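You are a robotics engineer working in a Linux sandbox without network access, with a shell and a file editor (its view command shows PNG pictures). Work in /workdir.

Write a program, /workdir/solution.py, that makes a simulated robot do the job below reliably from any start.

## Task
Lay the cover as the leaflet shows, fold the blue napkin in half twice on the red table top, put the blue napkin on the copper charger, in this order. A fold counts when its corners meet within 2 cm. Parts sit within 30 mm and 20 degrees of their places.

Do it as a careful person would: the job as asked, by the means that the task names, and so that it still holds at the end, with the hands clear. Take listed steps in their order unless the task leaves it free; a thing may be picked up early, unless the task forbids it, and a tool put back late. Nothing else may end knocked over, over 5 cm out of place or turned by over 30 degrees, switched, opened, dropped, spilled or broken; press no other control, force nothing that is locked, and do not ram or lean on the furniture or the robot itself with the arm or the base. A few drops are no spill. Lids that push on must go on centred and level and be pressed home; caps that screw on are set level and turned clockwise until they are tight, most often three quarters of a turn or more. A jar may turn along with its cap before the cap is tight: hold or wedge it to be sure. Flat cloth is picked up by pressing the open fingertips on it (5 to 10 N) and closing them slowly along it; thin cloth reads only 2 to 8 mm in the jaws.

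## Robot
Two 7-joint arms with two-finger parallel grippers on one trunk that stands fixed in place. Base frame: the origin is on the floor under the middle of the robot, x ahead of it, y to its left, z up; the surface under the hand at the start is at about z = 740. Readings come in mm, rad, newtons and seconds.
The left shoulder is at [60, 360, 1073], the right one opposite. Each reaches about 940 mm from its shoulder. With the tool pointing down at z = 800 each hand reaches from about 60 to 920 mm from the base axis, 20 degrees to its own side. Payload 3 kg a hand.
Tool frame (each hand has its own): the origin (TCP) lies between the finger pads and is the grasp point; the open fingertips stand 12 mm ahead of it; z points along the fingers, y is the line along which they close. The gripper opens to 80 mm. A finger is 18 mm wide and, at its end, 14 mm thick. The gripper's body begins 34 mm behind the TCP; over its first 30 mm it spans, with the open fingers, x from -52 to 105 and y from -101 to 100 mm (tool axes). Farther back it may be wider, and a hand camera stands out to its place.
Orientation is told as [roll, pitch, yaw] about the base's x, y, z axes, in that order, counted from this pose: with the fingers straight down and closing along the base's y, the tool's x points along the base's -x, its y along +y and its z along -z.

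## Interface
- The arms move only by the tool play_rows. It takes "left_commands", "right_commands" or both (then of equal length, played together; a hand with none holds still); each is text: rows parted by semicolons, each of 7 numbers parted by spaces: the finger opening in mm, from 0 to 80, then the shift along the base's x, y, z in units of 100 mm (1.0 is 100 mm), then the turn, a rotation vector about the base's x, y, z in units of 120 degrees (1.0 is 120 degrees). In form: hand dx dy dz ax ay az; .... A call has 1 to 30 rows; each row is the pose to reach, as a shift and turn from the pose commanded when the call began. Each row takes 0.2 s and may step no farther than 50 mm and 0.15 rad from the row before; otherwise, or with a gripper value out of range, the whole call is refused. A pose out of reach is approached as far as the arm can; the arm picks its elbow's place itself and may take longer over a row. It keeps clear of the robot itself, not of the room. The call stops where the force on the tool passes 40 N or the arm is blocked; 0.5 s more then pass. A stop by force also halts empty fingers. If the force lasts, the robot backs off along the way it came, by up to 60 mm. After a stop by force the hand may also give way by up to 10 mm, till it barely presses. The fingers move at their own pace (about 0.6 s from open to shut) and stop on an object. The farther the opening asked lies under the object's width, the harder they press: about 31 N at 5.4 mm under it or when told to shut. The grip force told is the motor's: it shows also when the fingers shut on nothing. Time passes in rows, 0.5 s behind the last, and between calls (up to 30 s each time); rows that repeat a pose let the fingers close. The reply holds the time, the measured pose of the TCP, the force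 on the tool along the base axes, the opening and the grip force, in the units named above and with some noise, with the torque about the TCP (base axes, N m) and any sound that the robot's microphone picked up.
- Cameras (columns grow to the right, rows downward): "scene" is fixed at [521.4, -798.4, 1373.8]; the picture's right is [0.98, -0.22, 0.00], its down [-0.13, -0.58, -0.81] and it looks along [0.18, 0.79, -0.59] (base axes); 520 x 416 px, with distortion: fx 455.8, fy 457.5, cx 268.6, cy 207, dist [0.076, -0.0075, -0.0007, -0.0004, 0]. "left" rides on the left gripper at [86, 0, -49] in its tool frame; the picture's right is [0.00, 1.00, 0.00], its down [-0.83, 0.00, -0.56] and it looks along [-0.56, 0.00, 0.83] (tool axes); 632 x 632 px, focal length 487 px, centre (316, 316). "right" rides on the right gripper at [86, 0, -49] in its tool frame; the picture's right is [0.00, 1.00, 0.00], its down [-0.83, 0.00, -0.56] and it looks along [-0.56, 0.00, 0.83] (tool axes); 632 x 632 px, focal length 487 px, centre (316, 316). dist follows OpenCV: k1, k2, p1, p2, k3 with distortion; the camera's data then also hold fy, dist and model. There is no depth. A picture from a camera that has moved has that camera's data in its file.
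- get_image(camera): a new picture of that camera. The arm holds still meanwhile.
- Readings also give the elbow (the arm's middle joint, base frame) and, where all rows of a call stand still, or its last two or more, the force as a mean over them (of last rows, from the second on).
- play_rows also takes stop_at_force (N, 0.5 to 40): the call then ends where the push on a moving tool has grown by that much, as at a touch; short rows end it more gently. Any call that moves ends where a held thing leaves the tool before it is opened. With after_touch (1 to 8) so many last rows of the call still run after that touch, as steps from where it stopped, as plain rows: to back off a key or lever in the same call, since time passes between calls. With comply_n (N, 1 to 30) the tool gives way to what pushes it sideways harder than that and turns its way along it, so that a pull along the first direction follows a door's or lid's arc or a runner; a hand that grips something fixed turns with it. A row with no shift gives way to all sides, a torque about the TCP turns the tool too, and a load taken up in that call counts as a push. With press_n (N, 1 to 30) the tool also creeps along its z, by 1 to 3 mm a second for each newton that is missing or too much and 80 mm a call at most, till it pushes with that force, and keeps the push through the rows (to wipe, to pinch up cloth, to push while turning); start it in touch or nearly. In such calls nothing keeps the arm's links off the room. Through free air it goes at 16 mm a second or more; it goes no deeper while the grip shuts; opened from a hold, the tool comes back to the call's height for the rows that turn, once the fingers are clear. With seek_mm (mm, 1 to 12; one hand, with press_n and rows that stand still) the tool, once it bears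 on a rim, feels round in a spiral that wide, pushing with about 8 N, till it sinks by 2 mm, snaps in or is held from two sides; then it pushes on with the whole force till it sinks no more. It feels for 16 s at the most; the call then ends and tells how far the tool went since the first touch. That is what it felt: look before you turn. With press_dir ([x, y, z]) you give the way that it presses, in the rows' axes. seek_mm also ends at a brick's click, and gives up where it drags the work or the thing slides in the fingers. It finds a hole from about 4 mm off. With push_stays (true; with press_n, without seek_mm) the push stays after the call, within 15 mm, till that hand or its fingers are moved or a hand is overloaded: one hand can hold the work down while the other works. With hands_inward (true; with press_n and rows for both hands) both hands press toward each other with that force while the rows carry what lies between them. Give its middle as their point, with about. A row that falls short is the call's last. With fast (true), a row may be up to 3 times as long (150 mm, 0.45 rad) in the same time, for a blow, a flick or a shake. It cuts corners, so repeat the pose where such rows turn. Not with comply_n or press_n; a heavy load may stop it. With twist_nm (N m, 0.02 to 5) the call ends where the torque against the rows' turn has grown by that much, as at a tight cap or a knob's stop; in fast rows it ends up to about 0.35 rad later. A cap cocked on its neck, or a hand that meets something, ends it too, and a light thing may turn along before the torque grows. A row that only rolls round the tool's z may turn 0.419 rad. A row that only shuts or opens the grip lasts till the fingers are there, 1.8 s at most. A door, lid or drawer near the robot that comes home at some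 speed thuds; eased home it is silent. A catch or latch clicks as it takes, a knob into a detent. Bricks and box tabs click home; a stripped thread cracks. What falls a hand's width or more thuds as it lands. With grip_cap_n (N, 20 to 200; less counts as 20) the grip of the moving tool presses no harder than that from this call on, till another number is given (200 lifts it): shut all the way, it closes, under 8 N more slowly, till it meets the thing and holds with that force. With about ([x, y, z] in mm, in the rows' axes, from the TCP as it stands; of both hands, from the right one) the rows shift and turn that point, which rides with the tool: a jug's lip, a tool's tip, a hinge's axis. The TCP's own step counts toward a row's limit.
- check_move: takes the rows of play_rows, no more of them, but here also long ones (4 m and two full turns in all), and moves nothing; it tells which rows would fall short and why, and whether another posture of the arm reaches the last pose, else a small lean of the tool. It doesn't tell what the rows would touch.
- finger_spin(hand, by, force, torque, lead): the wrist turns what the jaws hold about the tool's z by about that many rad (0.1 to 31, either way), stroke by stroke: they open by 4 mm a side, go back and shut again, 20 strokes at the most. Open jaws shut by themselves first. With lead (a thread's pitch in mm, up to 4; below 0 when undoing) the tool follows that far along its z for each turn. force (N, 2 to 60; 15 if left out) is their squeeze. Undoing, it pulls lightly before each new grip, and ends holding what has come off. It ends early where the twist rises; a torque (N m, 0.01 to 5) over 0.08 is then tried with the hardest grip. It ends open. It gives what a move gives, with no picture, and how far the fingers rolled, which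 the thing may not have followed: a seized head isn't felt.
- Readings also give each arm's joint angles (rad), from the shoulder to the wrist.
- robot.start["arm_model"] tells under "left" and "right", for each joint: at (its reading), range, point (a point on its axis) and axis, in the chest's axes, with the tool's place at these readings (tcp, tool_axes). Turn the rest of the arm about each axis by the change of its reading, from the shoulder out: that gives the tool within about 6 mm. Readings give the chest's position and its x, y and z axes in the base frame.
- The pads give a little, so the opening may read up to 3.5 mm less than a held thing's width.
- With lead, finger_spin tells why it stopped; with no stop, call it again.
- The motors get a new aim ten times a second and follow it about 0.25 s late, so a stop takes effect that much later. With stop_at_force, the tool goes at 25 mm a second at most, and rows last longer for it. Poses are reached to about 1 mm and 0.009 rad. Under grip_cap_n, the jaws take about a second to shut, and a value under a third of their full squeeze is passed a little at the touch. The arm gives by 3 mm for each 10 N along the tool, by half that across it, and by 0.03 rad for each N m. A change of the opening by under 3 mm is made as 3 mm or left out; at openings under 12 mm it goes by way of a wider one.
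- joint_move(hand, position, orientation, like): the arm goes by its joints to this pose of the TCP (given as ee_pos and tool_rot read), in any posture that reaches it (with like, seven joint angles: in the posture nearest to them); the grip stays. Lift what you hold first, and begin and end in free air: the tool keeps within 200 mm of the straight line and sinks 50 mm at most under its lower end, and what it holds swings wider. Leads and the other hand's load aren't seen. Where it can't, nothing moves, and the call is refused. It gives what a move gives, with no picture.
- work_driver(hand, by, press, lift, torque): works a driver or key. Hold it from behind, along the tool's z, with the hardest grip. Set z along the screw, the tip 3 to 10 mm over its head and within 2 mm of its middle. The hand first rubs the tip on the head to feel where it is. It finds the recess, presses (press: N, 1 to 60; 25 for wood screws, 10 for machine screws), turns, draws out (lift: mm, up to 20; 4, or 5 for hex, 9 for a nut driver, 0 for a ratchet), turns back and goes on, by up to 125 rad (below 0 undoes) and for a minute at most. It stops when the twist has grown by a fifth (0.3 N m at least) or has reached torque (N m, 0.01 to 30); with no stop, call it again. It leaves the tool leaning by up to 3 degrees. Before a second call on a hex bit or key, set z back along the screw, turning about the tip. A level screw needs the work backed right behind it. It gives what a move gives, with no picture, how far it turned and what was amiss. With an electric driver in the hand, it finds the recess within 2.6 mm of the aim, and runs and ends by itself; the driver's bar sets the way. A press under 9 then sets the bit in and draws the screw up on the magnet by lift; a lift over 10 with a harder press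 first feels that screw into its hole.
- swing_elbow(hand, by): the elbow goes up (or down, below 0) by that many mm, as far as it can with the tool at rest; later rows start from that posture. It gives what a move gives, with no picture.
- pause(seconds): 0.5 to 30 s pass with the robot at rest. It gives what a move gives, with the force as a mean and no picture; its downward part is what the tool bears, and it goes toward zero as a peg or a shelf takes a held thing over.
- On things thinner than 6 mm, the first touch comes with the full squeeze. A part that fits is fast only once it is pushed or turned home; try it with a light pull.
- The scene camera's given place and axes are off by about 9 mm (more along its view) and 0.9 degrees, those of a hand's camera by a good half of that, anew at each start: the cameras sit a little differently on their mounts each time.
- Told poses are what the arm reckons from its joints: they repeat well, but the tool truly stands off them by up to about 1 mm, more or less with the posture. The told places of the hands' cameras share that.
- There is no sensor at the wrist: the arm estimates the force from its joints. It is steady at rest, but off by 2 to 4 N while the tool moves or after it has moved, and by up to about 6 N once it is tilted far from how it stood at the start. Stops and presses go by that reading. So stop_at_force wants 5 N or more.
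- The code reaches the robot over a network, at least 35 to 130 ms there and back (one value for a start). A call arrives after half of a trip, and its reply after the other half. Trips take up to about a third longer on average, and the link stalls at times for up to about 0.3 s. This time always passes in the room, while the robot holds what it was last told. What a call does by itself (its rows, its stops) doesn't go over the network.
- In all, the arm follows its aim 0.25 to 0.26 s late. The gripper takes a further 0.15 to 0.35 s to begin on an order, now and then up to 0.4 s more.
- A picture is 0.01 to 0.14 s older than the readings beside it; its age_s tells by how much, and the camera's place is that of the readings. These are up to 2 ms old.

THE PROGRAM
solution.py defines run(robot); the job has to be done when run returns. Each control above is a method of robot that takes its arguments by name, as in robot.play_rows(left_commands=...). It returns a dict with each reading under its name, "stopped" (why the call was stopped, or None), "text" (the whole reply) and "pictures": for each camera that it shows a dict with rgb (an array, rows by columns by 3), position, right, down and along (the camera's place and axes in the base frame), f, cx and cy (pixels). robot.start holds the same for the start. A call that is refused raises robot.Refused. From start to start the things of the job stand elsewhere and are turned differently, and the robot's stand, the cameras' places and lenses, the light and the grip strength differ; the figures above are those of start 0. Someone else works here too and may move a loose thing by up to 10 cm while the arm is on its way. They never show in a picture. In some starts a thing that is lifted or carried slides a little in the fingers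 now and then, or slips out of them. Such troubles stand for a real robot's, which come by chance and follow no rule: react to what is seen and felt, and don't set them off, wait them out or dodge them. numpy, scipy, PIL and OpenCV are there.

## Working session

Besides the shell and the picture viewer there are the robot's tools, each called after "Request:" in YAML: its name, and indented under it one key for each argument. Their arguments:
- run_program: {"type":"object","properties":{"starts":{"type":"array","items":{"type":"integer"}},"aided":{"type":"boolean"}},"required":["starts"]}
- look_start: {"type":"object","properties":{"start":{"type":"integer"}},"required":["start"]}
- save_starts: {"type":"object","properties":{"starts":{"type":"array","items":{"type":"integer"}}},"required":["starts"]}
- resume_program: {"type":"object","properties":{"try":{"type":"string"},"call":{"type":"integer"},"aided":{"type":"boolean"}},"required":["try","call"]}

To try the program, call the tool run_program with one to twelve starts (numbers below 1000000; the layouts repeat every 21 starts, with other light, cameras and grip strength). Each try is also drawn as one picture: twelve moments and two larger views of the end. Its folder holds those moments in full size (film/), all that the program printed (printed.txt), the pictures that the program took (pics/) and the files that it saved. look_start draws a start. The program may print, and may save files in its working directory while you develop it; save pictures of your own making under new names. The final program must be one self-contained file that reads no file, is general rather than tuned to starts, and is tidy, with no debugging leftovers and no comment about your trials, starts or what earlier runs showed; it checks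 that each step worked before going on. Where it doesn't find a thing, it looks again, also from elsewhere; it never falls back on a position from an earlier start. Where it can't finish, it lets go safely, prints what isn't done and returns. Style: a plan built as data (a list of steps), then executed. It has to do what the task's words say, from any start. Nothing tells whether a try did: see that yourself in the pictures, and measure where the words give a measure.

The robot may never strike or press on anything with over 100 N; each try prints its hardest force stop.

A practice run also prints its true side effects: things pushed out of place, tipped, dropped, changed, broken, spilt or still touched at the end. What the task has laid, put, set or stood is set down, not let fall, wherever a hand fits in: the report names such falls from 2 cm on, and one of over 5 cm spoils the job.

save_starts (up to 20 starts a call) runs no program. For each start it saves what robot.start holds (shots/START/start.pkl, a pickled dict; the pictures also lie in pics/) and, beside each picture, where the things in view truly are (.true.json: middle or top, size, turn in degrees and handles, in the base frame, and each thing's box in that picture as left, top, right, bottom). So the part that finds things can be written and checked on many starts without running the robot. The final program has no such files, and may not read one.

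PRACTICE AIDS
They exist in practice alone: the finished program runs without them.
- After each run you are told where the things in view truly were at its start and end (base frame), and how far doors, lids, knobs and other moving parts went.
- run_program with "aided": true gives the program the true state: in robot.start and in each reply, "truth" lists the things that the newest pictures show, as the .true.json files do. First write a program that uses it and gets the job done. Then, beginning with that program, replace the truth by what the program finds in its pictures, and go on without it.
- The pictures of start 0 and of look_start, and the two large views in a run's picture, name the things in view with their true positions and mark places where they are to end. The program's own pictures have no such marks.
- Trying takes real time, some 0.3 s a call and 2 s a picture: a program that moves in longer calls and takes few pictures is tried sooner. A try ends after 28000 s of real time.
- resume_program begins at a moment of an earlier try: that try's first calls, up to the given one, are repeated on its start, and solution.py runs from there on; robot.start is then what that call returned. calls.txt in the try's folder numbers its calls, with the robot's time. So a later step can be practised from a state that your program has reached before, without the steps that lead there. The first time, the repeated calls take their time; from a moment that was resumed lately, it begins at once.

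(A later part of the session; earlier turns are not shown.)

```bash
cd /workdir; cat dev/p4_table.py; cat tmp/t14.py; ls runs/096_start9019 runs/096_start9019/pics | head -100
```

```text
# ---------------------------------------------------------------- room on the table

MAP_LOW, MAP_HIGH, CELL = np.array([250.0, -900.0]), np.array([1300.0, 900.0]), 2.5
LEAFLET_HEIGHT, LEAFLET_LEAN = 275.0, 25.0
Grasp = namedtuple("Grasp", "cost pose opening")
Transfer = namedtuple("Transfer", "cost hand pick place goal")
Pull = namedtuple("Pull", "cost hand start end")
AWKWARD = 70.0      # the cost of a grasp that is better avoided


def dense(outline):
    return np.vstack([np.linspace(a, b, 1 + int(length(b - a) / 8), endpoint=False)
                      for a, b in zip(outline, np.roll(outline, -1, axis=0))])


@functools.lru_cache(maxsize=None)
def gripper_points(opening):
    """Points on the undersides of the fingers and of the hand, in the tool's frame."""
    def slab(xs, ys, z):
        return [(x, y, z) for x in xs for y in ys]

    fingers = []
    for z, thick in ((TIP, 14), (-4, 16), (-20, 23)):
        for side in (-1, 1):
            fingers += slab((-9, 0, 9), side * (opening / 2 + np.linspace(0, thick, 3)), z)
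    body = slab(np.linspace(-32, 32, 5), np.linspace(-101, 101, 13), -34)
    body += slab((-52,), np.linspace(-40, 40, 5), -38)
    body += slab(np.linspace(45, 105, 5), (-20, 0, 20), -34) + slab((105,), (-20, 0, 20), -70)
    body += slab((-52, 35), np.linspace(-101, 101, 7), -100)
    for z in (-160, -260):
        body += [(x, y, z) for x, y in circle((0, 0), 60, 12)]
    return np.array(fingers, float), np.array(body, float)


def cells_of(xy):
    cells = np.rint((np.asarray(xy)[..., :2] - MAP_LOW) / CELL).astype(int)
    return np.clip(cells, 0, ((MAP_HIGH - MAP_LOW) / CELL).astype(int) - 1)


def grown(mask, margin):
    return morph(mask, cv2.MORPH_DILATE, 2 * round(margin / CELL) + 1)


class Table:
    """What the pictures have shown of the table: bare top, leaflet, napkin, charger and parts."""

    def __init__(self):
        size = ((MAP_HIGH - MAP_LOW) / CELL).astype(int)
        self.points = MAP_LOW + CELL * np.moveaxis(np.indices(size), 0, 2)
        self.seen, self.bare, self.cloth = (np.zeros(size, bool) for _ in range(3))
        self.charger = None
        self.spots = {}
        self.ahead = 0.0
        self.edge = None

    def note(self, view):
        pixels = view.project(with_z(self.points, TABLE_Z)).astype(np.float32)
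        near = np.linalg.norm(self.points - view.at[:2], axis=2) < 1.6 * (view.at[2] - TABLE_Z)
        seen = view.clear(pixels) & near

        def drawn(mask):
            return cv2.remap(mask.astype(np.uint8), pixels, None, cv2.INTER_NEAREST) > 0

        bare = morph(drawn(~view.off_table()) & seen, cv2.MORPH_OPEN, 3)
        self.cloth |= morph(drawn(cloth_mask(view)) & seen & ~self.bare, cv2.MORPH_OPEN, 9)
        self.cloth &= ~bare
        self.bare |= bare
        self.seen |= seen

    def note_cloth(self, outline):
        self.cloth = self.footprint(self.base(outline))

    def find_edge(self, views):
        """The near edge of the top, from cameras that stand over the top and so see none of its side."""
        points = [np.zeros((0, 2))]
        for view in views:
            chart = Chart(view, TABLE_Z)
            bare = morph(chart.mask(~view.off_table()), cv2.MORPH_OPEN, 7)
            first, columns = bare.argmax(axis=0), np.arange(bare.shape[1])
            points.append(chart.points[first, columns][(first >= 8) & chart.seen[first - 8, columns]])
        ahead, left = (np.vstack(points) - self.charger - (1.5, 0.0)).T
        if (ahead < 0).sum() < 200:
            return False
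        fit = optimize.least_squares(lambda e: ahead - e[0] - e[1] * left, [np.median(ahead[ahead < 0]), 0.0],
                                     loss="cauchy", f_scale=1.5)
        self.edge, self.ahead = fit.x[0], -math.degrees(math.atan(fit.x[1]))
        return (np.abs(fit.fun) < 3).sum() > 200

    def move_charger(self, xy):
        self.edge, self.charger = self.edge and -self.local(xy)[0], xy

    def from_charger(self, ahead, left):
        return placed([ahead, left], Spot(self.charger, self.ahead))

    def base(self, points):
        """Base coordinates of points given as mm in from the near edge and mm left of the charger's middle."""
        return placed(np.asarray(points) + (self.edge, 0.0), Spot(self.charger, self.ahead))

    def local(self, xy):
        return placed(np.asarray(xy) - self.charger, Spot(0.0, -self.ahead)) - (self.edge, 0.0)

    def on_top(self, xy, inset):
        """Whether points lie that far inside the part of the top that was seen."""
        top = np.zeros(self.bare.shape, np.uint8)
        cv2.fillConvexPoly(top, cv2.convexHull(cv2.findNonZero(morph(self.bare, cv2.MORPH_OPEN, 9).view(np.uint8))), 1)
        return CELL * ndimage.distance_transform_edt(top)[tuple(np.moveaxis(cells_of(xy), -1, 0))] >= inset

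    def footprint(self, outline):
        mask = np.zeros(self.bare.shape, np.uint8)
        cv2.fillPoly(mask, [cells_of(outline)[:, ::-1].astype(np.int32)], 1)
        return mask > 0

    def fixtures(self, margin, cloth_height):
        """Heights above the top of the leaflet, the charger and the napkin."""
        behind = self.points[..., 0] > self.charger[0] + CHARGER_RADIUS + 40
        no_part = ~grown(self.with_parts(np.zeros(self.bare.shape), self.spots, 0) > 0, 5)
        leaflet = grown(morph(~self.bare & behind & no_part, cv2.MORPH_OPEN, 25), margin + 2)
        depth = CELL * np.cumsum(leaflet, axis=0)
        heights = np.minimum(depth / math.tan(math.radians(LEAFLET_LEAN)), LEAFLET_HEIGHT)
        return np.maximum.reduce([heights, self.charger_height(self.points, margin),
                                  cloth_height * grown(self.cloth & no_part, margin)])

    def charger_height(self, xy, margin=0.0):
        return np.interp(np.linalg.norm(xy - self.charger, axis=-1),
                         [100 - margin, 112 - margin, 135 - margin, CHARGER_RADIUS + margin], [5, 10, 15, 15], right=0)

    def with_parts(self, heights, spots, margin):
        for name, spot in spots.items():
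            heights = np.maximum(heights, PARTS[name].height * grown(
                self.footprint(placed(PARTS[name].outline, spot)), margin))
        return heights

    def heights(self, margin, without=(), cloth_height=60.0):
        others = {n: s for n, s in self.spots.items() if n not in without}
        return self.with_parts(self.fixtures(margin, cloth_height), others, margin)


def headroom(heights, points):
    """How far the lowest of these points stays above what stands under it."""
    return float((points[:, 2] - TABLE_Z - heights[tuple(cells_of(points).T)]).min())


def carried(points, p):
    return p[:3] + points @ tool_axes(p).T


def hand_fits(heights, p, opening):
    fingers, body = gripper_points(opening)
    return headroom(heights, carried(fingers, p)) > -1.0 and headroom(heights, carried(body, p)) > 2.5


def hand_points(opening):
    return np.vstack(gripper_points(opening))


def path_headroom(heights, points, poses):
    """The least headroom of points of the tool along a path through these poses."""
    steps = [np.linspace(a, b, 2 + int(max(length((b - a)[:3]) / 12, np.abs(b - a)[3:].max() / 5)))
             for a, b in zip(poses, poses[1:])]
    return min(headroom(heights, carried(points, p)) for p in np.vstack([poses[0], *steps]))


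class Planner:
    """Chooses how a part gets from where it is to its place."""

    MARGINS = ((12.0, 0.0), (7.0, 12.0), (3.0, 40.0))       # mm kept from other things, and its cost
    PITCHES = (0, -10, 10, -15, -20, 20, -25, -30, 30, 38, 45)
    # The hand's pitch as it takes a fallen part and as it stands it up. The part rocks upright by what is missing.
    TIPPINGS = {"glass": ((44, -40), (38, -40), (-20, 62), (-12, 66), (30, -42)),
                "tea light": ((45, -25), (-20, 50), (36, -25), (-12, 50))}

    def __init__(self, table):
        self.table = table
        self.fixtures = [table.fixtures(margin, cloth_height=35.0) for margin, _ in self.MARGINS]

    def maps(self, spots, name):
        others = {n: s for n, s in spots.items() if n != name}
        return [self.table.with_parts(fixed, others, margin) for fixed, (margin, _) in zip(self.fixtures, self.MARGINS)]

    def holds(self, name, picking):
        """Ways to hold a part: (seat, turn of the hand on it, roll, cost). The seat tells how it sits in the
        fingers: their pitch, their place along it, how far they stay back from its middle, and its turn."""
        symmetry = PARTS[name].symmetry
        for pitch in self.PITCHES:
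            if symmetry == 0:
                yield from (((pitch, 0, back, 0), turn, 0, abs(pitch) + 4 * back)
                            for turn in range(0, 360, 15) for back in ((0, 10) if pitch > 30 else (0,)))
                continue
            skews = (0, -15, 15, -28, 28) if picking else (0,)
            rolls = (0, -7, 7, -13, 13, -18, 18)[:1 if not picking else 3 if symmetry == 360 else 7]
            for along, back in ((0, 0), (-18, 0), (12, 0)) if symmetry == 360 else ((0, 0), (0, 16)):
                for turn in range(0, 360, 180 if symmetry == 360 else 90):
                    seat = (pitch, along, back, turn % symmetry)
                    cost = abs(pitch) + abs(along) + 4 * back
                    yield from ((seat, turn + skew, roll, cost + 2.5 * abs(roll) + 2 * abs(skew))
                                for skew in skews for roll in rolls)

    def grasps(self, name, spot, hand, maps, picking):
        """The cheapest feasible grasp for each way the part can sit in the fingers."""
        part, best, support = PARTS[name], {}, self.table.charger_height(spot.xy)
        if length(spot.xy - shoulder(hand)[:2]) > 910:
            return best
        rooms = [i for i, heights in enumerate(maps)
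                 if picking or headroom(heights, with_z(placed(dense(part.outline), spot), TABLE_Z)) >= 0]
        for seat, turn, roll, cost in sorted(self.holds(name, picking), key=lambda hold: hold[3]) if rooms else ():
            if seat in best and best[seat].cost < cost:
                continue
            p = unwound(hand, pose(placed([seat[1], 0], spot), part.grip_z + support, spot.yaw + turn, seat[0], roll))
            p[:3] -= seat[2] * tool_axes(p)[:, 2]
            if not reachable(hand, raised(p, 3.0)):
                continue
            cost += 0.6 * max(0.0, stretch(hand, p) - 685) + 0.06 * abs(wrist_twist(hand, p) - 20)
            skew = abs(wrap(turn, 90)) if part.symmetry else 0
            span = part.width + (45 if part.symmetry == 90 else 18) * math.sin(math.radians(skew))
            for room in rooms:
                for slack, dear in ((26, 0), (14, 8)) if picking and not roll else ((14, 0),):
                    opening = min(80.0, span + slack)
                    fingers = carried(gripper_points(opening)[0], p)
                    floor = self.table.charger_height(fingers[:, :2], self.MARGINS[room][0]) if support else 0.0
                    q = raised(p, max(0.0, (TABLE_Z + floor + 1.2 - fingers[:, 2]).max()))
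                    total = cost + dear + self.MARGINS[room][1]
                    if (seat not in best or total < best[seat].cost) and hand_fits(maps[room], q, opening):
                        best[seat] = Grasp(total, q, opening)
        return best

    def picks(self, name, spots):
        maps = self.maps(spots, name)
        return {hand: self.grasps(name, spots[name], hand, maps, True) for hand in HANDS}

    def direct(self, name, picks, goal, maps):
        """The cheapest single pick and place, or None."""
        options = []
        for hand in HANDS:
            places = self.grasps(name, goal, hand, maps, False) if picks[hand] else {}
            options += [Transfer(picks[hand][s].cost + places[s].cost + 40, hand, picks[hand][s], places[s], goal)
                        for s in places if s in picks[hand]]
        return min(options, key=lambda t: t.cost, default=None)

    def free_spots(self, name, maps, start, goal):
        """Roomy spots on the top, those least out of the way first."""
        grid = self.table.points[::8, ::8].reshape(-1, 2)
        grid = grid[self.table.on_top(grid, 55) & (grid[:, 0] < 880)]
        yaws = {0: (0,), 90: (start.yaw, goal.yaw), 360: goal.yaw + np.arange(-90, 61, 30)}
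        spots = [Spot(xy, yaw) for xy in grid for yaw in yaws[PARTS[name].symmetry]
                 if length(xy - start.xy) > 40 and length(xy - goal.xy) > 60]
        outline = dense(PARTS[name].outline)
        spots = [s for s in spots if headroom(maps[0], with_z(placed(outline, s), TABLE_Z)) >= 0]
        inside = self.table.on_top(np.array([placed(outline, s) for s in spots]), 30).all(axis=1)
        return sorted((s for s, ok in zip(spots, inside) if ok),
                      key=lambda s: length(s.xy - start.xy) + length(s.xy - goal.xy) + abs(s.xy[0] - 650))

    def by_way_of(self, name, spots, picks, goal, candidates, enough):
        """Pairs of transfers through the first few candidate spots that serve, the cheapest first."""
        maps, pairs = self.maps(spots, name), []
        for spot in candidates[:80]:
            first = self.direct(name, picks, spot, maps)
            second = first and self.direct(name, self.picks(name, {**spots, name: spot}), goal, maps)
            if second:
                pairs.append([first, second])
            if len(pairs) == enough:
                break
        return sorted(pairs, key=total_cost)

    def route(self, name, goal, spots):
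        """One transfer, or two by way of a spot that both grasps can serve; None if there is no way."""
        maps, picks = self.maps(spots, name), self.picks(name, spots)
        givers = [hand for hand in HANDS if picks[hand]]
        takers = [hand for hand in HANDS if self.grasps(name, goal, hand, maps, False)]
        awkward = cheapest(picks) > (AWKWARD if length(spots[name].xy - goal.xy) > 60 else 1000.0)
        pull = takers and awkward and PARTS[name].symmetry == 360 and self.pull(name, spots, maps)
        if pull or not givers or not takers:
            return pull or None
        single = self.direct(name, picks, goal, maps)
        options = [[single]] if single else []
        if single is None or single.cost > 120:
            between = [s for s in self.free_spots(name, maps, spots[name], goal)
                       if all(min(length(s.xy - shoulder(h)[:2]) for h in hands) < 785 for hands in (givers, takers))]
            options += self.by_way_of(name, spots, picks, goal, between, 6)
        return min(options, key=total_cost, default=None)

    def pull(self, name, spots, maps):
        """Cutlery that is hard to grasp where it lies is drawn nearer under the shut fingertips."""
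        spot, outline = spots[name], dense(PARTS[name].outline)
        hand = min(HANDS, key=lambda h: length(spot.xy - shoulder(h)[:2]))
        inward = bearing(shoulder(hand)[:2] - spot.xy)
        for distance, swing in itertools.product((75, 60, 45, 100, 30), (0, -25, 25, -50, 50)):
            way = distance * heading(inward + swing)
            line = [Spot(spot.xy + share * way, spot.yaw) for share in np.linspace(0.3, 1, 5)]
            if any(headroom(maps[2], with_z(placed(outline, s), TABLE_Z)) < 0 for s in line):
                continue
            for along, pitch, skew in itertools.product((-10, -40, 45, -65, -80, 70), (20, 30, 38, 46), (0, -20, 20)):
                start = unwound(hand, pose(placed([along, 0], spot) - 3 * heading(inward), 0, inward + skew, pitch))
                start[:3] += (0, 0, TABLE_Z + 4) - tool_axes(start) @ (-9.0, 0.0, TIP)
                end = start + [*way, 0, 0, 0, 0]
                if all(reachable(hand, p) and hand_fits(maps[2], p, 0.0) for p in np.linspace(start, end, 5)):
                    cost = cheapest(self.picks(name, {**spots, name: line[-1]}))
                    if cost < cheapest(self.picks(name, spots)) - 25:
                        return [Pull(200.0, hand, start, end)]
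                    break
        return None

    def next_move(self, name, goals, later):
        """(part, transfer) that brings this part nearer its place. Other parts go aside first where they
        are in its way, those already laid last of all, and so do later ones that it would shut in."""
        spots = self.table.spots
        later = [n for n in later if n in spots]
        legs = self.route(name, goals[name], spots)
        if legs:
            for other in later:
                if not any(self.picks(other, {**spots, name: goals[name]}).values()):
                    transfer = self.set_aside(other, goals)
                    if transfer:
                        return other, transfer
            return name, legs[0]
        laid = [n for n in spots if n != name and n not in later]
        for away in [*zip(later), *itertools.combinations(later, 2), *zip(laid), *itertools.combinations(laid, 2)]:
            if self.route(name, goals[name], {n: s for n, s in spots.items() if n not in away}):
                for other in away:
                    transfer = self.set_aside(other, goals)
                    if transfer:
                        return other, transfer
        return None, None

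    def set_aside(self, name, goals):
        """A transfer to a spot clear of the other parts and of their places, or None."""
        spots = self.table.spots
        maps, picks = self.maps(spots, name), self.picks(name, spots)
        givers = [hand for hand in HANDS if picks[hand]]
        gap = 135 if PARTS[name].height > 45 else 60
        wanted = np.vstack([placed(dense(PARTS[n].outline), s)
                            for n, s in [*goals.items(), *spots.items()] if n != name])
        clear = [s for s in (self.free_spots(name, maps, spots[name], goals[name]) if givers else ())
                 if np.linalg.norm(wanted - s.xy, axis=1).min() > gap
                 and min(length(s.xy - shoulder(hand)[:2]) for hand in givers) < 790]
        transfers = (self.direct(name, picks, spot, maps) for spot in clear[:80])
        return min(itertools.islice(filter(None, transfers), 6), key=lambda t: t.cost, default=None)

    def rightings(self, name, fallen):
        """Transfers that take a fallen round part by its flanks and stand it on the nearest spot that has room.
        The hand tilts one way for the pick and the other way for the place, and points away from the shoulder.
        Those that brush the napkin come last."""
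        part, heights = PARTS[name], self.maps(self.table.spots, name)[2]
        floor = TABLE_Z + self.table.charger_height(fallen.xy + part.height / 2 * heading(fallen.yaw))
        grip = rings_of(name, fallen, floor, [(0.0, part.grip_z - TABLE_Z)])[0]
        opening, hands = part.width + 24, sorted(HANDS, key=lambda hand: length(grip[:2] - shoulder(hand)[:2]))
        spots = [xy for xy in self.table.points[::8, ::8].reshape(-1, 2) if length(xy - grip[:2]) < 330
                 and np.ptp(heights[tuple(cells_of(circle(xy, 45)).T)]) == 0 and heights[tuple(cells_of(xy))] <= 5]
        spots = sorted(np.array(spots)[self.table.on_top(spots, 70)], key=lambda xy: length(xy - grip[:2]))
        rooms = (heights, self.table.heights(3.0, without=(name,), cloth_height=0.0))
        for room, (first, last), hand, swing in itertools.product(rooms, self.TIPPINGS[name], hands, (0, -45, 45)):
            pick = unwound(hand, pose(grip[:2], grip[2] + 2, fallen.yaw + 180 * (last > 0), first))
            if not (reachable(hand, pick) and hand_fits(room, pick, opening)):
                continue
            load = (rings_of(name, fallen, floor, ROUND[name]) - pick[:3]) @ tool_axes(pick)
            for xy in spots:
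                yaw = bearing(xy - shoulder(hand)[:2]) + 180 * (last > 0) + swing
                place = unwound(hand, pose(xy, 0.0, yaw, last))
                place[2] = TABLE_Z + self.table.charger_height(xy) - carried(load, place)[:, 2].min()
                if reachable(hand, place) and hand_fits(heights, place, opening):
                    yield Transfer(0.0, hand, Grasp(0.0, pick, opening), Grasp(0.0, place, opening), Spot(xy, 0.0))
                    break


def cheapest(picks):
    return min((grasp.cost for grasps in picks.values() for grasp in grasps.values()), default=math.inf)


def total_cost(transfers):
    return sum(transfer.cost for transfer in transfers)
exec(open('/workdir/tmp/ns.py').read())
t,m=state('093_start8021')
print(t.spots, t.charger)
P=Planner(t)
goals={name: Spot(t.from_charger(*at), t.ahead) for name, at in COVER.items()}
for n in t.spots: print(n,{h:len(g) for h,g in P.picks(n,t.spots).items()})
maps=P.maps(t.spots,'fork')
name='fork';spots=t.spots
spot, outline = spots[name], dense(PARTS[name].outline)
hand='left'
inward = bearing(shoulder(hand)[:2] - spot.xy)
for distance, swing in itertools.product((75, 60, 45, 100, 30), (0, -25, 25, -50, 50)):
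    way = distance * heading(inward + swing)
    line = [Spot(spot.xy + share * way, spot.yaw) for share in np.linspace(0.3, 1, 5)]
    hr=[headroom(maps[2], with_z(placed(outline, s), TABLE_Z)) for s in line]
    r=[]
    for along, pitch, skew in itertools.product((-10, -40, 45, -65), (20, 30, 38), (0,)):
        start = unwound(hand, pose(placed([along, 0], spot) - 3 * heading(inward), 0, inward + skew, pitch))
        start[:3] += (0, 0, TABLE_Z + 4) - tool_axes(start) @ (-9.0, 0.0, TIP)
        end = start + [*way, 0, 0, 0, 0]
        r.append('%d%d'%(reachable(hand,start),all(hand_fits(maps[2], p, 0.0) for p in np.linspace(start, end, 5))))
    print(distance,swing,np.array(hr),' '.join(r), cheapest(P.picks(name, {**spots, name: line[-1]})))
H=maps[2]
im=np.dstack([np.clip(H*4,0,255),t.bare*100,t.cloth*255]).astype(np.uint8)
im[t.footprint(placed(PARTS['fork'].outline,t.spots['fork']))]+=np.uint8(90)
Image.fromarray(im[::-1,::-1][60:,100:620]).resize((1040,720),0).save('/workdir/tmp/h.png')
print('----')
for x,y in ((956,241),(975,241),(990,260),(1000,300),(1020,330)):
  for pitch in (38,46,54,62):
    r=[]
    sp=Spot(np.array([x,y*1.0]),-71.)
    for along in (-10,-40,45,-65):
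        start = unwound(hand, pose(placed([along, 0], sp) - 3 * heading(inward), 0, inward, pitch))
        start[:3] += (0, 0, TABLE_Z + 4) - tool_axes(start) @ (-9.0, 0.0, TIP)
        r.append((int(stretch(hand,start)),hand_fits(maps[2],start,0.0)))
    print(x,y,pitch,r)
runs/096_start9019:
calls.txt
film
film.png
log.txt
pics
printed.txt
q.txt
s_0.pkl
s_120.pkl
s_39.pkl
s_57.pkl
solution.py

runs/096_start9019/pics:
000_left.json
000_left.png
000_right.json
000_right.png
000_scene.json
000_scene.png
001_right.json
001_right.png
004_right.json
004_right.png
007_right.json
007_right.png
009_right.json
009_right.png
011_right.json
011_right.png
014_right.json
014_right.png
016_right.json
016_right.png
020_left.json
020_left.png
022_left.json
022_left.png
024_left.json
024_left.png
027_left.json
027_left.png
029_left.json
029_left.png
032_left.json
032_left.png
034_left.json
034_left.png
038_right.json
038_right.png
041_right.json
041_right.png
044_right.json
044_right.png
048_left.json
048_left.png
052_right.json
052_right.png
056_left.json
056_left.png
059_left.json
059_left.png
072_left.json
072_left.png
076_right.json
076_right.png
080_left.json
080_left.png
083_left.json
083_left.png
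094_left.json
094_left.png
098_right.json
098_right.png
100_right.json
100_right.png
109_right.json
109_right.png
112_right.json
112_right.png
114_right.json
114_right.png
118_left.json
118_left.png
120_left.json
120_left.png
123_left.json
123_left.png
125_left.json
125_left.png
128_left.json
128_left.png
130_left.json
130_left.png
132_left.json
132_left.png
135_left.json
135_left.png
137_left.json
```

```bash
cd /workdir; cat dev/p8_napkin.py
```

```text
# ---------------------------------------------------------------- two hands at the cloth

SCOOP_LEAN = 30.0
FIRM = 1.15             # the jaws read at least this much on a pinch that will hold
# Pinches of a hem: opening, distance from the hem, distance from the other edge.
PINCHES = ((40, 30, 20), (30, 24, 14), (40, 27, 22), (46, 32, 18))
# How much more than on one layer the left and the right jaws read on so many, at least and at most.
LAYERS = {1: ((0.0, 0.8), (0.0, 0.8)), 2: ((0.15, 1.7), (0.15, 1.7)), 4: ((0.4, 5.0), (0.95, 3.0))}
HANG_Z = TABLE_Z + 480.0        # from this height the napkin hangs free even by a corner


class Undone(Trouble):
    """The napkin does not lie as the step before left it."""


def abreast(middle, gap, across=90.0):
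    """Points for the left and the right hand on a line of that heading."""
    return np.asarray(middle, float) + np.outer((0.5, -0.5), gap * heading(across))


def splay_for(points):
    """Hands that are close together tilt outward by this much, to keep the wrists apart."""
    gap = length(points[0] - points[1])
    return np.interp(gap, (95, 125), (20, 16)) if 10 < gap < HALF + 10 else 0.0


class Hands:
    """Ways to move, take and let go of cloth. Poses are told by where the shut fingertips are."""

    def __init__(self, place):
        self.place, self.arms, self.table = place, place.arms, place.table
        self.empty, self.one_layer = {}, 1.7        # what the jaws read on nothing and on plain cloth

    def tip(self, hand, at, z, yaw, lean=0.0, opening=0.0, splay=0.0):
        """With an opening, it is the lower finger whose tip is there. The hand tilts toward its camera by the
        splay, and otherwise only near the end of its reach."""
        poses = []
        for pitch in sorted([-splay, *range(-24, 31, 2)], key=lambda pitch: abs(pitch + splay)):
            p = unwound(hand, pose(self.table.base(at), z, yaw + self.table.ahead, pitch, SIDE[hand] * lean))
            p[:3] += tool_axes(p) @ (0.0, SIDE[hand] * opening / 2, -TIP)
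            poses.append(p)
        return min(poses, key=lambda p: max(stretch(hand, p), ARM_REACH - 2))

    def pair(self, points, z, lean=0.0, opening=0.0, wider=0.0):
        """Both hands on the line through two points, cameras outward; with a lean they point ahead of it."""
        across, splay = bearing(points[0] - points[1]), splay_for(points) + wider
        return {hand: self.tip(hand, at, z, across + turn, lean, opening, splay)
                for hand, at, turn in zip(HANDS, points, (180, 0))}

    def where(self, hand):
        return self.table.local(carried(np.array([0.0, 0.0, TIP]), self.arms.aim[hand])[:2])

    def points(self):
        return np.array([self.where(hand) for hand in HANDS])

    def shifted(self, shift, dz, hands=HANDS):
        move = np.array([*(self.table.base(shift) - self.table.base((0, 0))), dz, 0, 0, 0])
        return {hand: self.arms.aim[hand] + move for hand in hands}

    def go(self, *goals, step=30.0, opening=None, **options):
        paths = self.arms.paths(*goals, step=step)
        stopped = self.arms.play(paths, None if opening is None else dict.fromkeys(paths, opening), **options)
        if stopped:
            raise Trouble("the hands did not get there (%s)" % stopped)

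    def stay(self, hands, openings, **options):
        self.arms.play({hand: [self.arms.aim[hand]] * len(openings) for hand in hands},
                       dict.fromkeys(hands, openings), **options)

    def gather(self, points, z, opening):
        """Brings the empty hands side by side over two points."""
        goal = self.pair(points, z)
        if not all(self.arms.arrived(hand, goal[hand], 100.0) for hand in HANDS):
            wide = abreast(points.mean(axis=0) + (0, 40), max(length(points[0] - points[1]) + 80, 320),
                           bearing(points[0] - points[1]))
            self.rise(TRAVEL_Z)
            self.go({hand: within_reach(hand, p) for hand, p in self.pair(wide, max(z, TRAVEL_Z)).items()},
                    step=45.0, opening=opening)
        self.go(goal, opening=opening)

    def zero(self):
        """Notes what the jaws read when they shut on nothing."""
        if not self.empty:
            self.stay(HANDS, [0.0] * 3)
            self.empty = {hand: self.arms.width(hand) for hand in HANDS}

    def holds(self, hand, thickness=0.55):
        return self.arms.opening[hand] == 0 and self.arms.width(hand) > self.empty.get(hand, 0.5) + thickness

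    def check_hold(self, hands=HANDS):
        for hand in hands:
            if not self.holds(hand):
                raise Trouble("the napkin is not in the %s hand" % hand)

    def carry(self, *goals, step=25.0):
        self.go(*goals, step=step)
        self.check_hold(goals[-1])

    def drag(self, start, *goals):
        """Presses shut fingertips on the cloth and draws it along."""
        self.go(start, step=20.0, opening=0.0)
        self.stay(start, [0.0] * 3, press_n=6.0)
        self.go(*({h: at_height(p, self.arms.aim[h][2]) for h, p in goal.items()} for goal in goals),
                step=10.0, press_n=6.0)
        self.go(self.shifted((0, 0), 50, start))

    def on_cloth(self, hand, hold):
        return self.tip(hand, hold.at, TABLE_Z + 5 + self.table.charger_height(self.table.base(hold.at)), hold.yaw)

    def first_hold(self, hand, holds):
        """The first of these holds that the hand can take, turned as little as may be; or None."""
        heights = self.table.heights(8.0, cloth_height=0.0)
        for hold, swing in itertools.product(holds, (0, -20, 20, -40, 40, -60, 60)):
            hold = Hold(hold.at, hold.yaw + swing)
            p = self.on_cloth(hand, hold)
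            if hold.at[0] > 26 and reachable(hand, p) and hand_fits(heights, p, 46.0):
                return hold
        return None

    def take(self, hand, holds):
        """Pinches the cloth at the first of these holds, and at the next ones if it does not come."""
        for first, opening in enumerate((40, 52, 46)):
            hold = self.first_hold(hand, holds[first:] + holds[:first])
            if hold and self.pinch(hand, hold, opening):
                return
        raise Trouble("the %s hand did not get hold of the napkin" % hand)

    def pinch(self, hand, hold, opening):
        """Gathers the cloth between two fingertips and lifts it a little; returns whether it came firmly."""
        p = self.on_cloth(hand, hold)
        self.place.go(hand, *self.place.way_to(hand, raised(p, 45)), opening=opening)
        self.arms.move(hand, p, step=5.0, stop_at_force=12.0)
        self.stay([hand], [opening] * 4, press_n=7.0)
        self.stay([hand], [*np.arange(opening - 10, 10, -10), 0.0], press_n=7.0)
        if self.holds(hand, FIRM):
            self.arms.move(hand, raised(p, 45))
            if self.holds(hand, FIRM):
                return True
            self.arms.move(hand, raised(p, 4), step=15.0)
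        self.stay([hand], [opening + 10] * 3)
        self.arms.move(hand, raised(p, 45))
        return False

    def tauten(self):
        """Moves the hands apart till the held edge pulls at them, and eases it again; returns their distance."""
        points = self.points()
        across = heading(bearing(points[0] - points[1]))

        def widen(mm):
            self.arms.play({hand: [self.shifted(SIDE[hand] * mm / 2 * across, 0)[hand]] * 3 for hand in HANDS})
            self.check_hold()
            return (self.arms.force("right") - self.arms.force("left"))[:2] @ across / 2

        widen(-10)
        slack = widen(4)
        while length(np.subtract(*self.points())) < 1.42 * NAPKIN:
            if widen(4) > slack + 3.0:
                widen(-6)
                return length(np.subtract(*self.points()))
        raise Trouble("the napkin's edge does not come taut")

    def scoop(self, points, layers):
        """Takes an end that overhangs the table by its faces, at two points of its rim: the lower fingers rise
        under it and stay there. If they miss a layer or bend one over, they let go again; returns whether they hold."""
        if points[:, 0].max() > -8:
            raise Trouble("the napkin's end does not stand out over the table's edge")
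        splay = min(splay_for(points), 14.5)

        def stance(inward, up, opening=80.0):
            return {hand: self.tip(hand, (min(end + inward, -clearance + 2 * (up > 0)), side), TABLE_Z + up,
                                   -90 * SIDE[hand], SCOOP_LEAN, opening, splay)
                    for hand, (end, side) in zip(HANDS, points)}

        for clearance in (4.0, 6.5, 9.0):
            self.go(stance(-2, 35), opening=80.0)
            way = [stance(*at) for at in ((-4, -10), (-2, -26), (6, -26), (6, -12), (8, -2), (40, 8))]
            if not self.arms.play(self.arms.paths(*way, step=8.0), stop_at_force=15.0):
                break
            self.go(self.shifted((-25, 0), -5))
        else:
            raise Trouble("the fingers do not get under the napkin's end")
        openings = [*np.arange(74.0, 11, -6), 0.0]
        closing = [stance(40, 8, max(opening, 4.0)) for opening in openings]
        self.arms.play({hand: [goal[hand] for goal in closing] for hand in HANDS}, dict.fromkeys(HANDS, openings))
        widths = np.array([self.arms.width(hand) for hand in HANDS])
        if layers == 1:
            self.one_layer = np.minimum(widths, 1.9)
        least, most = np.array(LAYERS[layers]).T + self.one_layer
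        if all(map(self.holds, HANDS)) and (least <= widths).all() and (widths <= most).all():
            return True
        self.arms.play({hand: [goal[hand] for goal in closing[::-1]] for hand in HANDS}, dict.fromkeys(HANDS, openings[::-1]))
        self.go(self.shifted((-45, 0), -8), self.shifted((-45, 0), 60), step=10.0)
        return False

    def rise(self, z, hands=HANDS, step=45.0):
        """Goes up to that height, and inward where the reach ends."""
        here = self.arms.aim
        goal = {hand: within_reach(hand, at_height(here[hand], max(here[hand][2], z))) for hand in hands}
        self.arms.play(self.arms.paths(goal, step=step))

    def let_go(self, away, hands=HANDS):
        """Opens and leaves in that direction, which lays the held end flat."""
        self.stay(hands, [22.0] * 2)
        self.arms.play(self.arms.paths(self.shifted(30 * heading(away), 25, hands), step=12.0))
        self.rise(TRAVEL_Z, hands, step=15.0)

    def open_wide(self, away):
        """Opens, so that the held end falls flat in that direction, makes room for it, and rises."""
        self.go(self.shifted((0, 0), 0), opening=20.0)
        self.go(self.shifted((0, 0), 4), opening=64.0)
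        self.arms.play(self.arms.paths(self.shifted(12 * heading(away), 2), step=6.0))
        self.rise(TRAVEL_Z, step=12.0)

    def hang(self, gap, *stances, step=25.0):
        """Carries an edge that is held at two points that far apart through stances: depth, height and lean."""
        side = LANE + max(HALF, gap / 2 + 30)
        self.carry(*(self.pair(abreast((depth, side), gap), z, lean) for depth, z, lean in stances), step=step)

    def draw_up(self, gap):
        """Draws the hanging napkin up over the table's edge, which smooths it, till it lies on the top."""
        self.hang(gap, (-40, 1065, 0), (-40, 890, 0), (20, 820, 0), (160, 808, 0))
        self.hang(gap, (287, 808, 28), (305, 779, 28), step=18.0)

    def put_down(self):
        """Lays whatever cloth is held on the free part of the table, and takes the hands off it."""
        holders = [hand for hand in HANDS if self.holds(hand)]
        if any(self.arms.aim[hand][2] > TABLE_Z + 70 or min(self.where(hand) - (60, LANE)) < 0 for hand in holders):
            with contextlib.suppress(Trouble):
                self.place.rest(*(hand for hand in HANDS if hand not in holders))
                self.rise(1065 if len(holders) == 2 else HANG_Z - 60, holders, step=25.0)
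                if len(holders) == 2:
                    self.draw_up(length(np.subtract(*self.points())))
                else:
                    self.carry(*({holders[0]: self.pair(abreast((depth, LANE + 130), 1.0), z)[holders[0]]}
                                 for depth, z in ((60, HANG_Z - 60), (110, 890), (230, 780))))
            if not all(map(self.holds, holders)):
                return self.put_down()
        if holders:
            self.let_go(0, holders)
        self.rise(TRAVEL_Z)


# ---------------------------------------------------------------- spreading, folding and serving the napkin

TRAIL = 52.0            # the napkin is trailed in this direction, from the one point to the other
TAIL, HEAD = np.array([-10.0, LANE + 14]) + np.outer((0, 490), heading(TRAIL))
OVERHANG = 18.0         # so far an end stands out over the table's edge to be taken by its faces
# A hanging end brushes the table sideways, so that it trails: way to the left, its height if it hung free, lean.
TOUCHING_DOWN = ((-45, 13, 0), (0, 1, 4), (40, -8, 8), (80, -28, 11), (120, -56, 12), (108, -73, 0))
# The fingertips' way onto the charger: ahead of and left of its middle, height over its well, lean.
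SERVING = ((-30, 100, 190, 24), (88, 3, 190, 32), (88, 3, 148, 32), (48, 3, 130, 32),
           (-7, 3, 80, 30), (-42, 3, 35, 27), (-54, 3, 19, 24))


class Napkin:
    def __init__(self, place):
        self.place, self.arms, self.table = place, place.arms, place.table
        self.hands = Hands(place)
        self.middle = np.array([130.0, LANE + HALF])
        self.untouched = True
        self.hem_tries = 0          # how often in a row it has been spread by a hem
        self.open_side = None       # the way in which four loose edges of the folded napkin face

    def release(self):
        self.hands.put_down()
        self.place.withdraw()

    def shape(self, hand, z=CLOTH_Z):
        return Shape(self.place.view(hand), self.table, z)

    def look(self, hand="left", z=CLOTH_Z):
        """The whole napkin, looked for all over the table if it is not where it was."""
        elsewhere = sorted((self.table.local(self.table.from_charger(*point)) for point in SEARCH),
                           key=lambda at: length(at - self.middle))
        for at in [self.middle, *elsewhere]:
            for distance in (500, 540, 600):
                view = self.place.look_at(self.table.base(at + (45, 0)), distance, hand, pitches=(22, 12, 0, -12))
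                try:
                    shape = view and Shape(view, self.table, z)
                except Trouble:
                    break
                if shape:
                    at = self.middle = shape.middle
                    if shape.real.all():
                        self.table.note_cloth(shape.outline)
                        return shape
        raise Trouble("the napkin is not to be seen")

    def expect(self, depth, width, hand="left", z=CLOTH_Z):
        sheet = self.look(hand, z).sheet()
        if not has_size(sheet, depth, width):
            raise Undone("the napkin measures %.0f by %.0f mm, not %.0f by %.0f" % (sheet.depth, sheet.width, depth, width))
< truncated lines 295-339 >
...       self.hands.drag({"left": p}, {"left": self.hands.tip("left", end, TABLE_Z, outward + 180)})
        return Corner(end + 12 * heading(outward), outward + 180, *corner[2:])

    def take_corners(self, shape):
        """Takes a heap by two corners that show side by side; returns whether there were such."""
        corners = self.corners_near("left", shape.middle + (60, -50), 200)
        second = min(filter(is_clean, corners), key=lambda c: c.shading, default=None)
        first = second and min((c for c in corners if length(c.at - second.at) > 45 and 10 < wrap(c.inward - second.inward) < 135),
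                               key=lambda c: length(c.at - second.at), default=None)
        if first is None:
            return False
        self.take_corner("left", first if is_clean(first) else self.draw_out(first, second), 1)
        self.hands.carry({"left": self.hands.tip("left", second.at + (65, 215), TABLE_Z + 48, 250)})
        self.take_corner("right", second, -1)
        return True

    def take_hem(self, shape):
        """Takes the napkin by the longest stretch of hem that lies open; returns whether there was one."""
        options = []
        for corner, end, inward in shape.hems():
            ends = sorted([corner.at, end], key=lambda at: -at @ heading(75))
            holds = []
            for hand, near, far in zip(HANDS, ends, ends[::-1]):
                along = bearing(far - near)
                holds.append(self.hands.first_hold(hand, [Hold(near + 28 * heading(inward) + way * heading(along), along)
                                                          for way in (18, 40, 70, 100)]))
            if all(holds) and length(holds[0].at - holds[1].at) > 180:
                options.append((length(holds[0].at - holds[1].at) - 0.1 * sum(ends)[0] - 300 * corner.shading, holds))
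        if options:
            self.place.rest("right")
            for hand, hold in zip(HANDS, max(options, key=lambda option: option[0])[1]):
                self.hands.take(hand, [hold])
        return bool(options)

    def trail(self, options):
        """The left hand takes the napkin at the first place that it can, lets it hang, and trails it across
        the table, so that a corner comes last; returns its shape then."""
        hands = self.hands
        options = ([Hold(at, wrap(yaw + 65, 180) - 65) for at, yaw in holds] for holds in options)
        self.place.rest("right")
        hands.take("left", next((holds for holds in options if hands.first_hold("left", holds)), []))
        hands.rise(HANG_Z + TIP, ["left"], step=25.0)
        hands.carry(*({"left": hands.tip("left", at, z, TRAIL + 180)}
                      for at, z in ((TAIL, HANG_Z), (TAIL, HANG_Z - 70), (HEAD, TABLE_Z + 48))))
        return self.glance("right", TAIL + 150 * heading(TRAIL), 30, 400)

    def take_askew(self, shape):
        """Takes the napkin by a corner and by a point off that corner's diagonal. First it is trailed
        by its last tail till no fold shortens it."""
        for _ in range(5):
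            shape = self.trail(shape.holds_behind(tip) for tip in shape.tips(HEAD))
            self.hands.let_go(TRAIL, ["left"])
            tail = shape.tips(HEAD)[0]
            if length(tail - HEAD) > 345:
                shape = self.trail([shape.holds_beside(tail, HEAD)])
                return self.hands.take("right", shape.holds_behind(shape.tips(HEAD)[0]))
        raise Trouble("the napkin does not unfold")

    def take_lowest(self):
        """The left hand changes to the corner that hung lowest, which is a neighbour of the right hand's."""
        held = self.hands.points()
        self.hands.let_go(0, ["left"])
        corners = self.glance("left", held.mean(axis=0) - (160, 0), 0, 430).corners()
        corners = [c for c in corners if 240 < length(c.at - held[1]) < 340 and c.at[0] < 150]
        if not corners:
            raise Trouble("no corner of the napkin lies free")
        self.take_corner("left", min(corners, key=lambda c: c.at[0]), -1)

    def lay_out(self):
        """Hangs the napkin between the hands, pulls the held edge straight, and lays it on the table."""
        hands = self.hands
        hands.carry({hand: within_reach(hand, p) for hand, p in hands.shifted((0, 0), 100).items()})
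        hands.hang(length(np.subtract(*hands.points())), (100, 1065, 0))
        hands.draw_up(hands.tauten() - 14)
        self.middle = np.array([10 + HALF, LANE + HALF])

    def spread(self):
        """Lays the napkin out by two corners side by side, however it has to get at them."""
        self.hands.zero()
        shape = self.look()
        if lies_open(shape.sheet()):
            return
        flat = shape.area > 0.56 * NAPKIN ** 2 and self.hem_tries < 2
        untouched, self.untouched, self.hem_tries = self.untouched, False, self.hem_tries + 1 if flat else 0
        if not (flat and self.take_hem(shape) or untouched and self.take_corners(shape)):
            self.take_askew(shape)
            self.lay_out()
            self.take_lowest()
        self.lay_out()
        self.hands.let_go(0)
        self.expect_open()

    def near_corners(self, expected):
        """A close look at the near end's corners, from over them."""
        self.hands.gather(abreast(expected.mean(axis=0) + (5, 0), length(expected[0] - expected[1]) - 30),
                          TABLE_Z + 130, 80.0)
        return np.array([self.shape(hand).end_corner(at, 0, 90 * SIDE[hand]) for hand, at in zip(HANDS, expected)])

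    def drag_end(self, corners, shifts):
        """Draws the napkin along by two fingertips on its near end, each by its own way inward."""
        hands, across = self.hands, bearing(corners[0] - corners[1])
        start = corners + np.outer((-22, 22), heading(across)) + 48 * heading(across - 90)
        hands.gather(start, TABLE_Z + 50, 0.0)
        hands.drag(hands.pair(start, TABLE_Z + 5), hands.pair(start + np.outer(shifts, (1, 0)), TABLE_Z))

    def drag_out(self, corners, within):
        """Draws the napkin's near end over the table's edge; returns its corners.
        A corner that droops looks shorter than it is."""
        for attempt in range(4):
            shifts = -OVERHANG - corners[:, 0]
            if np.abs(shifts).max() < within + attempt:
                return corners
            shifts[np.abs(shifts) < within / 2] = 0.0
            self.drag_end(corners, shifts)
            corners = self.near_corners(corners + np.outer(shifts, (1, 0)))
        raise Trouble("the napkin's end does not follow the fingers")

    def lift_end(self, corners, insets, layers, *rise):
        """Takes the near end close to its corners and lifts it; returns how far it reaches into each hand.
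        If its layers part, it is drawn back onto the table and out again."""
        hands = self.hands
        for _ in range(3):
            corners = self.drag_out(corners, 9.0 if layers == 1 else 5.0)
            if hands.scoop(corners - np.outer(np.multiply(insets, (1, -1)), (0, 1)), layers):
                break
            self.drag_end(corners, 14 - corners[:, 0])
            corners = self.near_corners(corners * (0, 1) + (8, 0))
        else:
            raise Undone("the layers of the napkin's end do not lie flat in the fingers")
        line = hands.points() * (0, 1)
        hands.carry(*(hands.pair(line + (depth, 0), height, lean) for depth, height, lean in rise), step=20.0)
        for hand in HANDS:
            self.arms.raise_elbow(hand)
        return np.maximum(-corners[:, 0], OVERHANG - 3)

    def free_corners(self, end, ahead, across, width):
        """The corners of the end that lies on the table while the hands hold up the other."""
        shapes, free = [self.shape(hand) for hand in HANDS], []
        for order, at, outward in zip((shapes, shapes[::-1]), abreast(end, width, across), (across, across + 180)):
            for shape in order:
                with contextlib.suppress(Trouble):
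                    corner = shape.end_corner(at, ahead, outward)
                    if shape.ends_at(corner, outward):
                        free.append(corner)
                        break
        if len(free) < 2 or abs(length(free[0] - free[1]) - width) > 22:
            raise Trouble("the napkin's free end does not lie flat")
        return np.array(free)

    def fold_over(self, free, ahead, gap, landing, path, aside):
        """Lays the held end on the free one, each hand its own way short of it.
        The path tells distances from there, heights and leans."""
        hands, forward = self.hands, heading(ahead)
        goal = free + np.outer(landing, forward)
        across = bearing(goal[0] - goal[1])
        way, end = np.sign(wrap(across - ahead)), goal.mean(axis=0) + aside * heading(across)
        hands.carry(*(hands.pair(abreast(end + distance * forward, gap, across), TABLE_Z + up, way * lean)
                      for distance, up, lean in path), step=12.0)
        self.middle = free.mean(axis=0) + HALF / 2 * forward

    def first_fold(self):
        """Lifts the napkin by one edge, lays its lower half crosswise, with one side over the table's edge,
        and the upper half back on it. The upper half lies a little askew, as the second fold will draw it back."""
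        hands, lane = self.hands, max(LANE + 30, self.table.local((0, 90))[1])
        depth, high = HALF - 10, TABLE_Z + NAPKIN + 8
        held = self.lift_end(self.expect_open().corners[:2], (28, 28), 1, (15, 790, 20), (25, 860, 6), (80, high, 0))
        gap, hang = hands.tauten(), NAPKIN - held.mean()
        hands.carry(*(hands.pair(abreast((depth, lane + left), gap, across), high)
                      for left, across in ((80, 60), (30, 30), (-45, 0))))
        hands.carry(*(hands.pair(abreast((depth, lane + left), gap, 0), TABLE_Z + hang + up, -lean)
                      for left, up, lean in TOUCHING_DOWN), step=15.0)
        free = self.free_corners((depth, lane), 90, 0, NAPKIN)
        self.fold_over(free, 90, gap, held + (4, -2), ((153, hang - 143, 15), (158, hang - 184, 15), (0, 19, 28)), 2)
        hands.let_go(-90)
        self.expect(NAPKIN, HALF)

    def second_fold(self):
        """Draws the napkin toward the table's edge by its near end, and lays that end on the far one."""
        hands, insets, sheet = self.hands, (25, 17), self.expect(NAPKIN, HALF)
        held = self.lift_end(self.near_corners(sheet.corners[:2]), insets, 2, (5, 790, 20), (5, 850, 6), (-20, 915, 0))
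        if not sheet.smooth:
            raise Trouble("the napkin's top layer has to hang itself out first")
        line, back, far = hands.points() * (0, 1), -20.0, HALF + 14
        for _ in range(3):
            hands.carry(hands.pair(line + (30, 0), 905, 15), step=15.0)
            free = self.free_corners((far + 10, line[:, 1].mean()), 180, 90, HALF)
            if free[:, 0].mean() < far + 8:
                break
            back -= free[:, 0].mean() - far
            hands.carry(hands.pair(line + (back, 0), 915, 0), step=15.0)
        gap = length(line[0] - line[1])
        self.fold_over(free, 180, gap, held + 11, ((110, 135, 5), (40, 75, 12), (0, 19, 15)),
                       insets[1] + 1 + (gap - length(free[0] - free[1])) / 2)
        hands.open_wide(0)
        self.open_side = -90.0
        self.expect(HALF, HALF)

    def turn_round(self):
        """Turns the folded napkin till its open side faces the table's edge, in two stages to spare the wrists."""
        for _ in range(5):
            sheet = self.expect(HALF, HALF)
            self.open_side += wrap(sheet.turn - self.open_side, 90)
            remaining = wrap(180 - self.open_side)
            if abs(remaining) < 9:
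                return
            self.turn_by(sheet, np.clip(remaining, -56, 56))
        raise Trouble("the folded napkin does not turn with the fingers")

    def turn_by(self, sheet, turn):
        """Shuts the napkin in between the four open fingers, and turns it with them."""
        hands, middle = self.hands, sheet.corners.mean(axis=0)
        across = 90 - turn / 2 + wrap(sheet.turn - 90 + turn / 2, 90)
        span = np.ptp(sheet.corners @ heading(across))
        goal = np.array([HALF / 2 + 30, max(LANE + 108, self.table.local((0, 170))[1])])

        def cage(share, room, z):
            line = across + share * (turn + 4 * np.sign(turn))
            points = abreast(middle + share * (goal - middle), span + 16 + 2 * room, line)
            points += abreast((0, 0), 30, line + 90 * np.sign(turn))
            return {hand: hands.tip(hand, at, z, line + half) for hand, at, half in zip(HANDS, points, (180, 0))}

        hands.gather(abreast(middle, span + 45, across), TABLE_Z + 70, 80.0)
        hands.go(cage(0, 13, TABLE_Z + 40), cage(0, 13, TABLE_Z + 9), step=12.0)
        hands.go(cage(0, 13, TABLE_Z + 1), step=2.0)
        self.open_side, self.middle = self.open_side + turn / 2, goal
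        hands.go(*(cage(share, 2, TABLE_Z + 1) for share in np.linspace(0, 1, 28)), step=8.0)
        self.open_side += turn / 2
        hands.go(cage(1, 12, TABLE_Z + 1), cage(1, 12, TABLE_Z + 90), step=15.0)
        hands.go(hands.pair(abreast(goal, 300), TRAVEL_Z), step=45.0)

    def serve(self):
        """Takes all four layers by the open side, and draws the napkin into the middle of the charger."""
        self.place.withdraw()
        self.place.review()
        hands, insets, middle = self.hands, (24, 17), self.table.local(self.table.charger)
        self.lift_end(self.expect(HALF, HALF).corners[:2], insets, 4, (15, 790, 20), (25, 860, 6), (80, 935, 0))
        gap = length(np.subtract(*hands.points()))
        # A loop to the left unwinds the left shoulder, where it would else bring that elbow against the other arm.
        loop = [hands.pair(abreast(self.table.local(xy), gap), 935) for xy in ((530, 290), (650, 245))]
        for (turn, wider), lead in itertools.product(((-5, 5), (-11, 5), (0, 7), (-17, 7), (-8, 0)), ([], loop)):
            goals = [hands.pair(abreast(middle + ahead * heading(turn) + (0, aside), gap, 90 + turn),
                                CHARGER_WELL_Z + up, lean, wider=wider if up > 30 else 0.4 * wider)
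                     for ahead, aside, up, lean in SERVING]
            if self.arms.can_play(self.arms.paths(*lead, *goals)):
                stopped = (self.arms.play(self.arms.paths(*lead, *goals[:2], step=20.0))
                           or self.arms.play(self.arms.paths(*goals[2:], step=12.0)))
                hands.check_hold()
                if not stopped:
                    break
                hands.rise(CHARGER_WELL_Z + 200, step=20.0)
        else:
            raise Trouble("the arms find no way to the charger")
        hands.open_wide(180)
        self.middle = middle
        if length(self.expect(HALF, HALF, "right", CHARGER_WELL_Z + 6).corners.mean(axis=0) - middle) > 25:
            raise Undone("the napkin does not lie in the middle of the charger")
```

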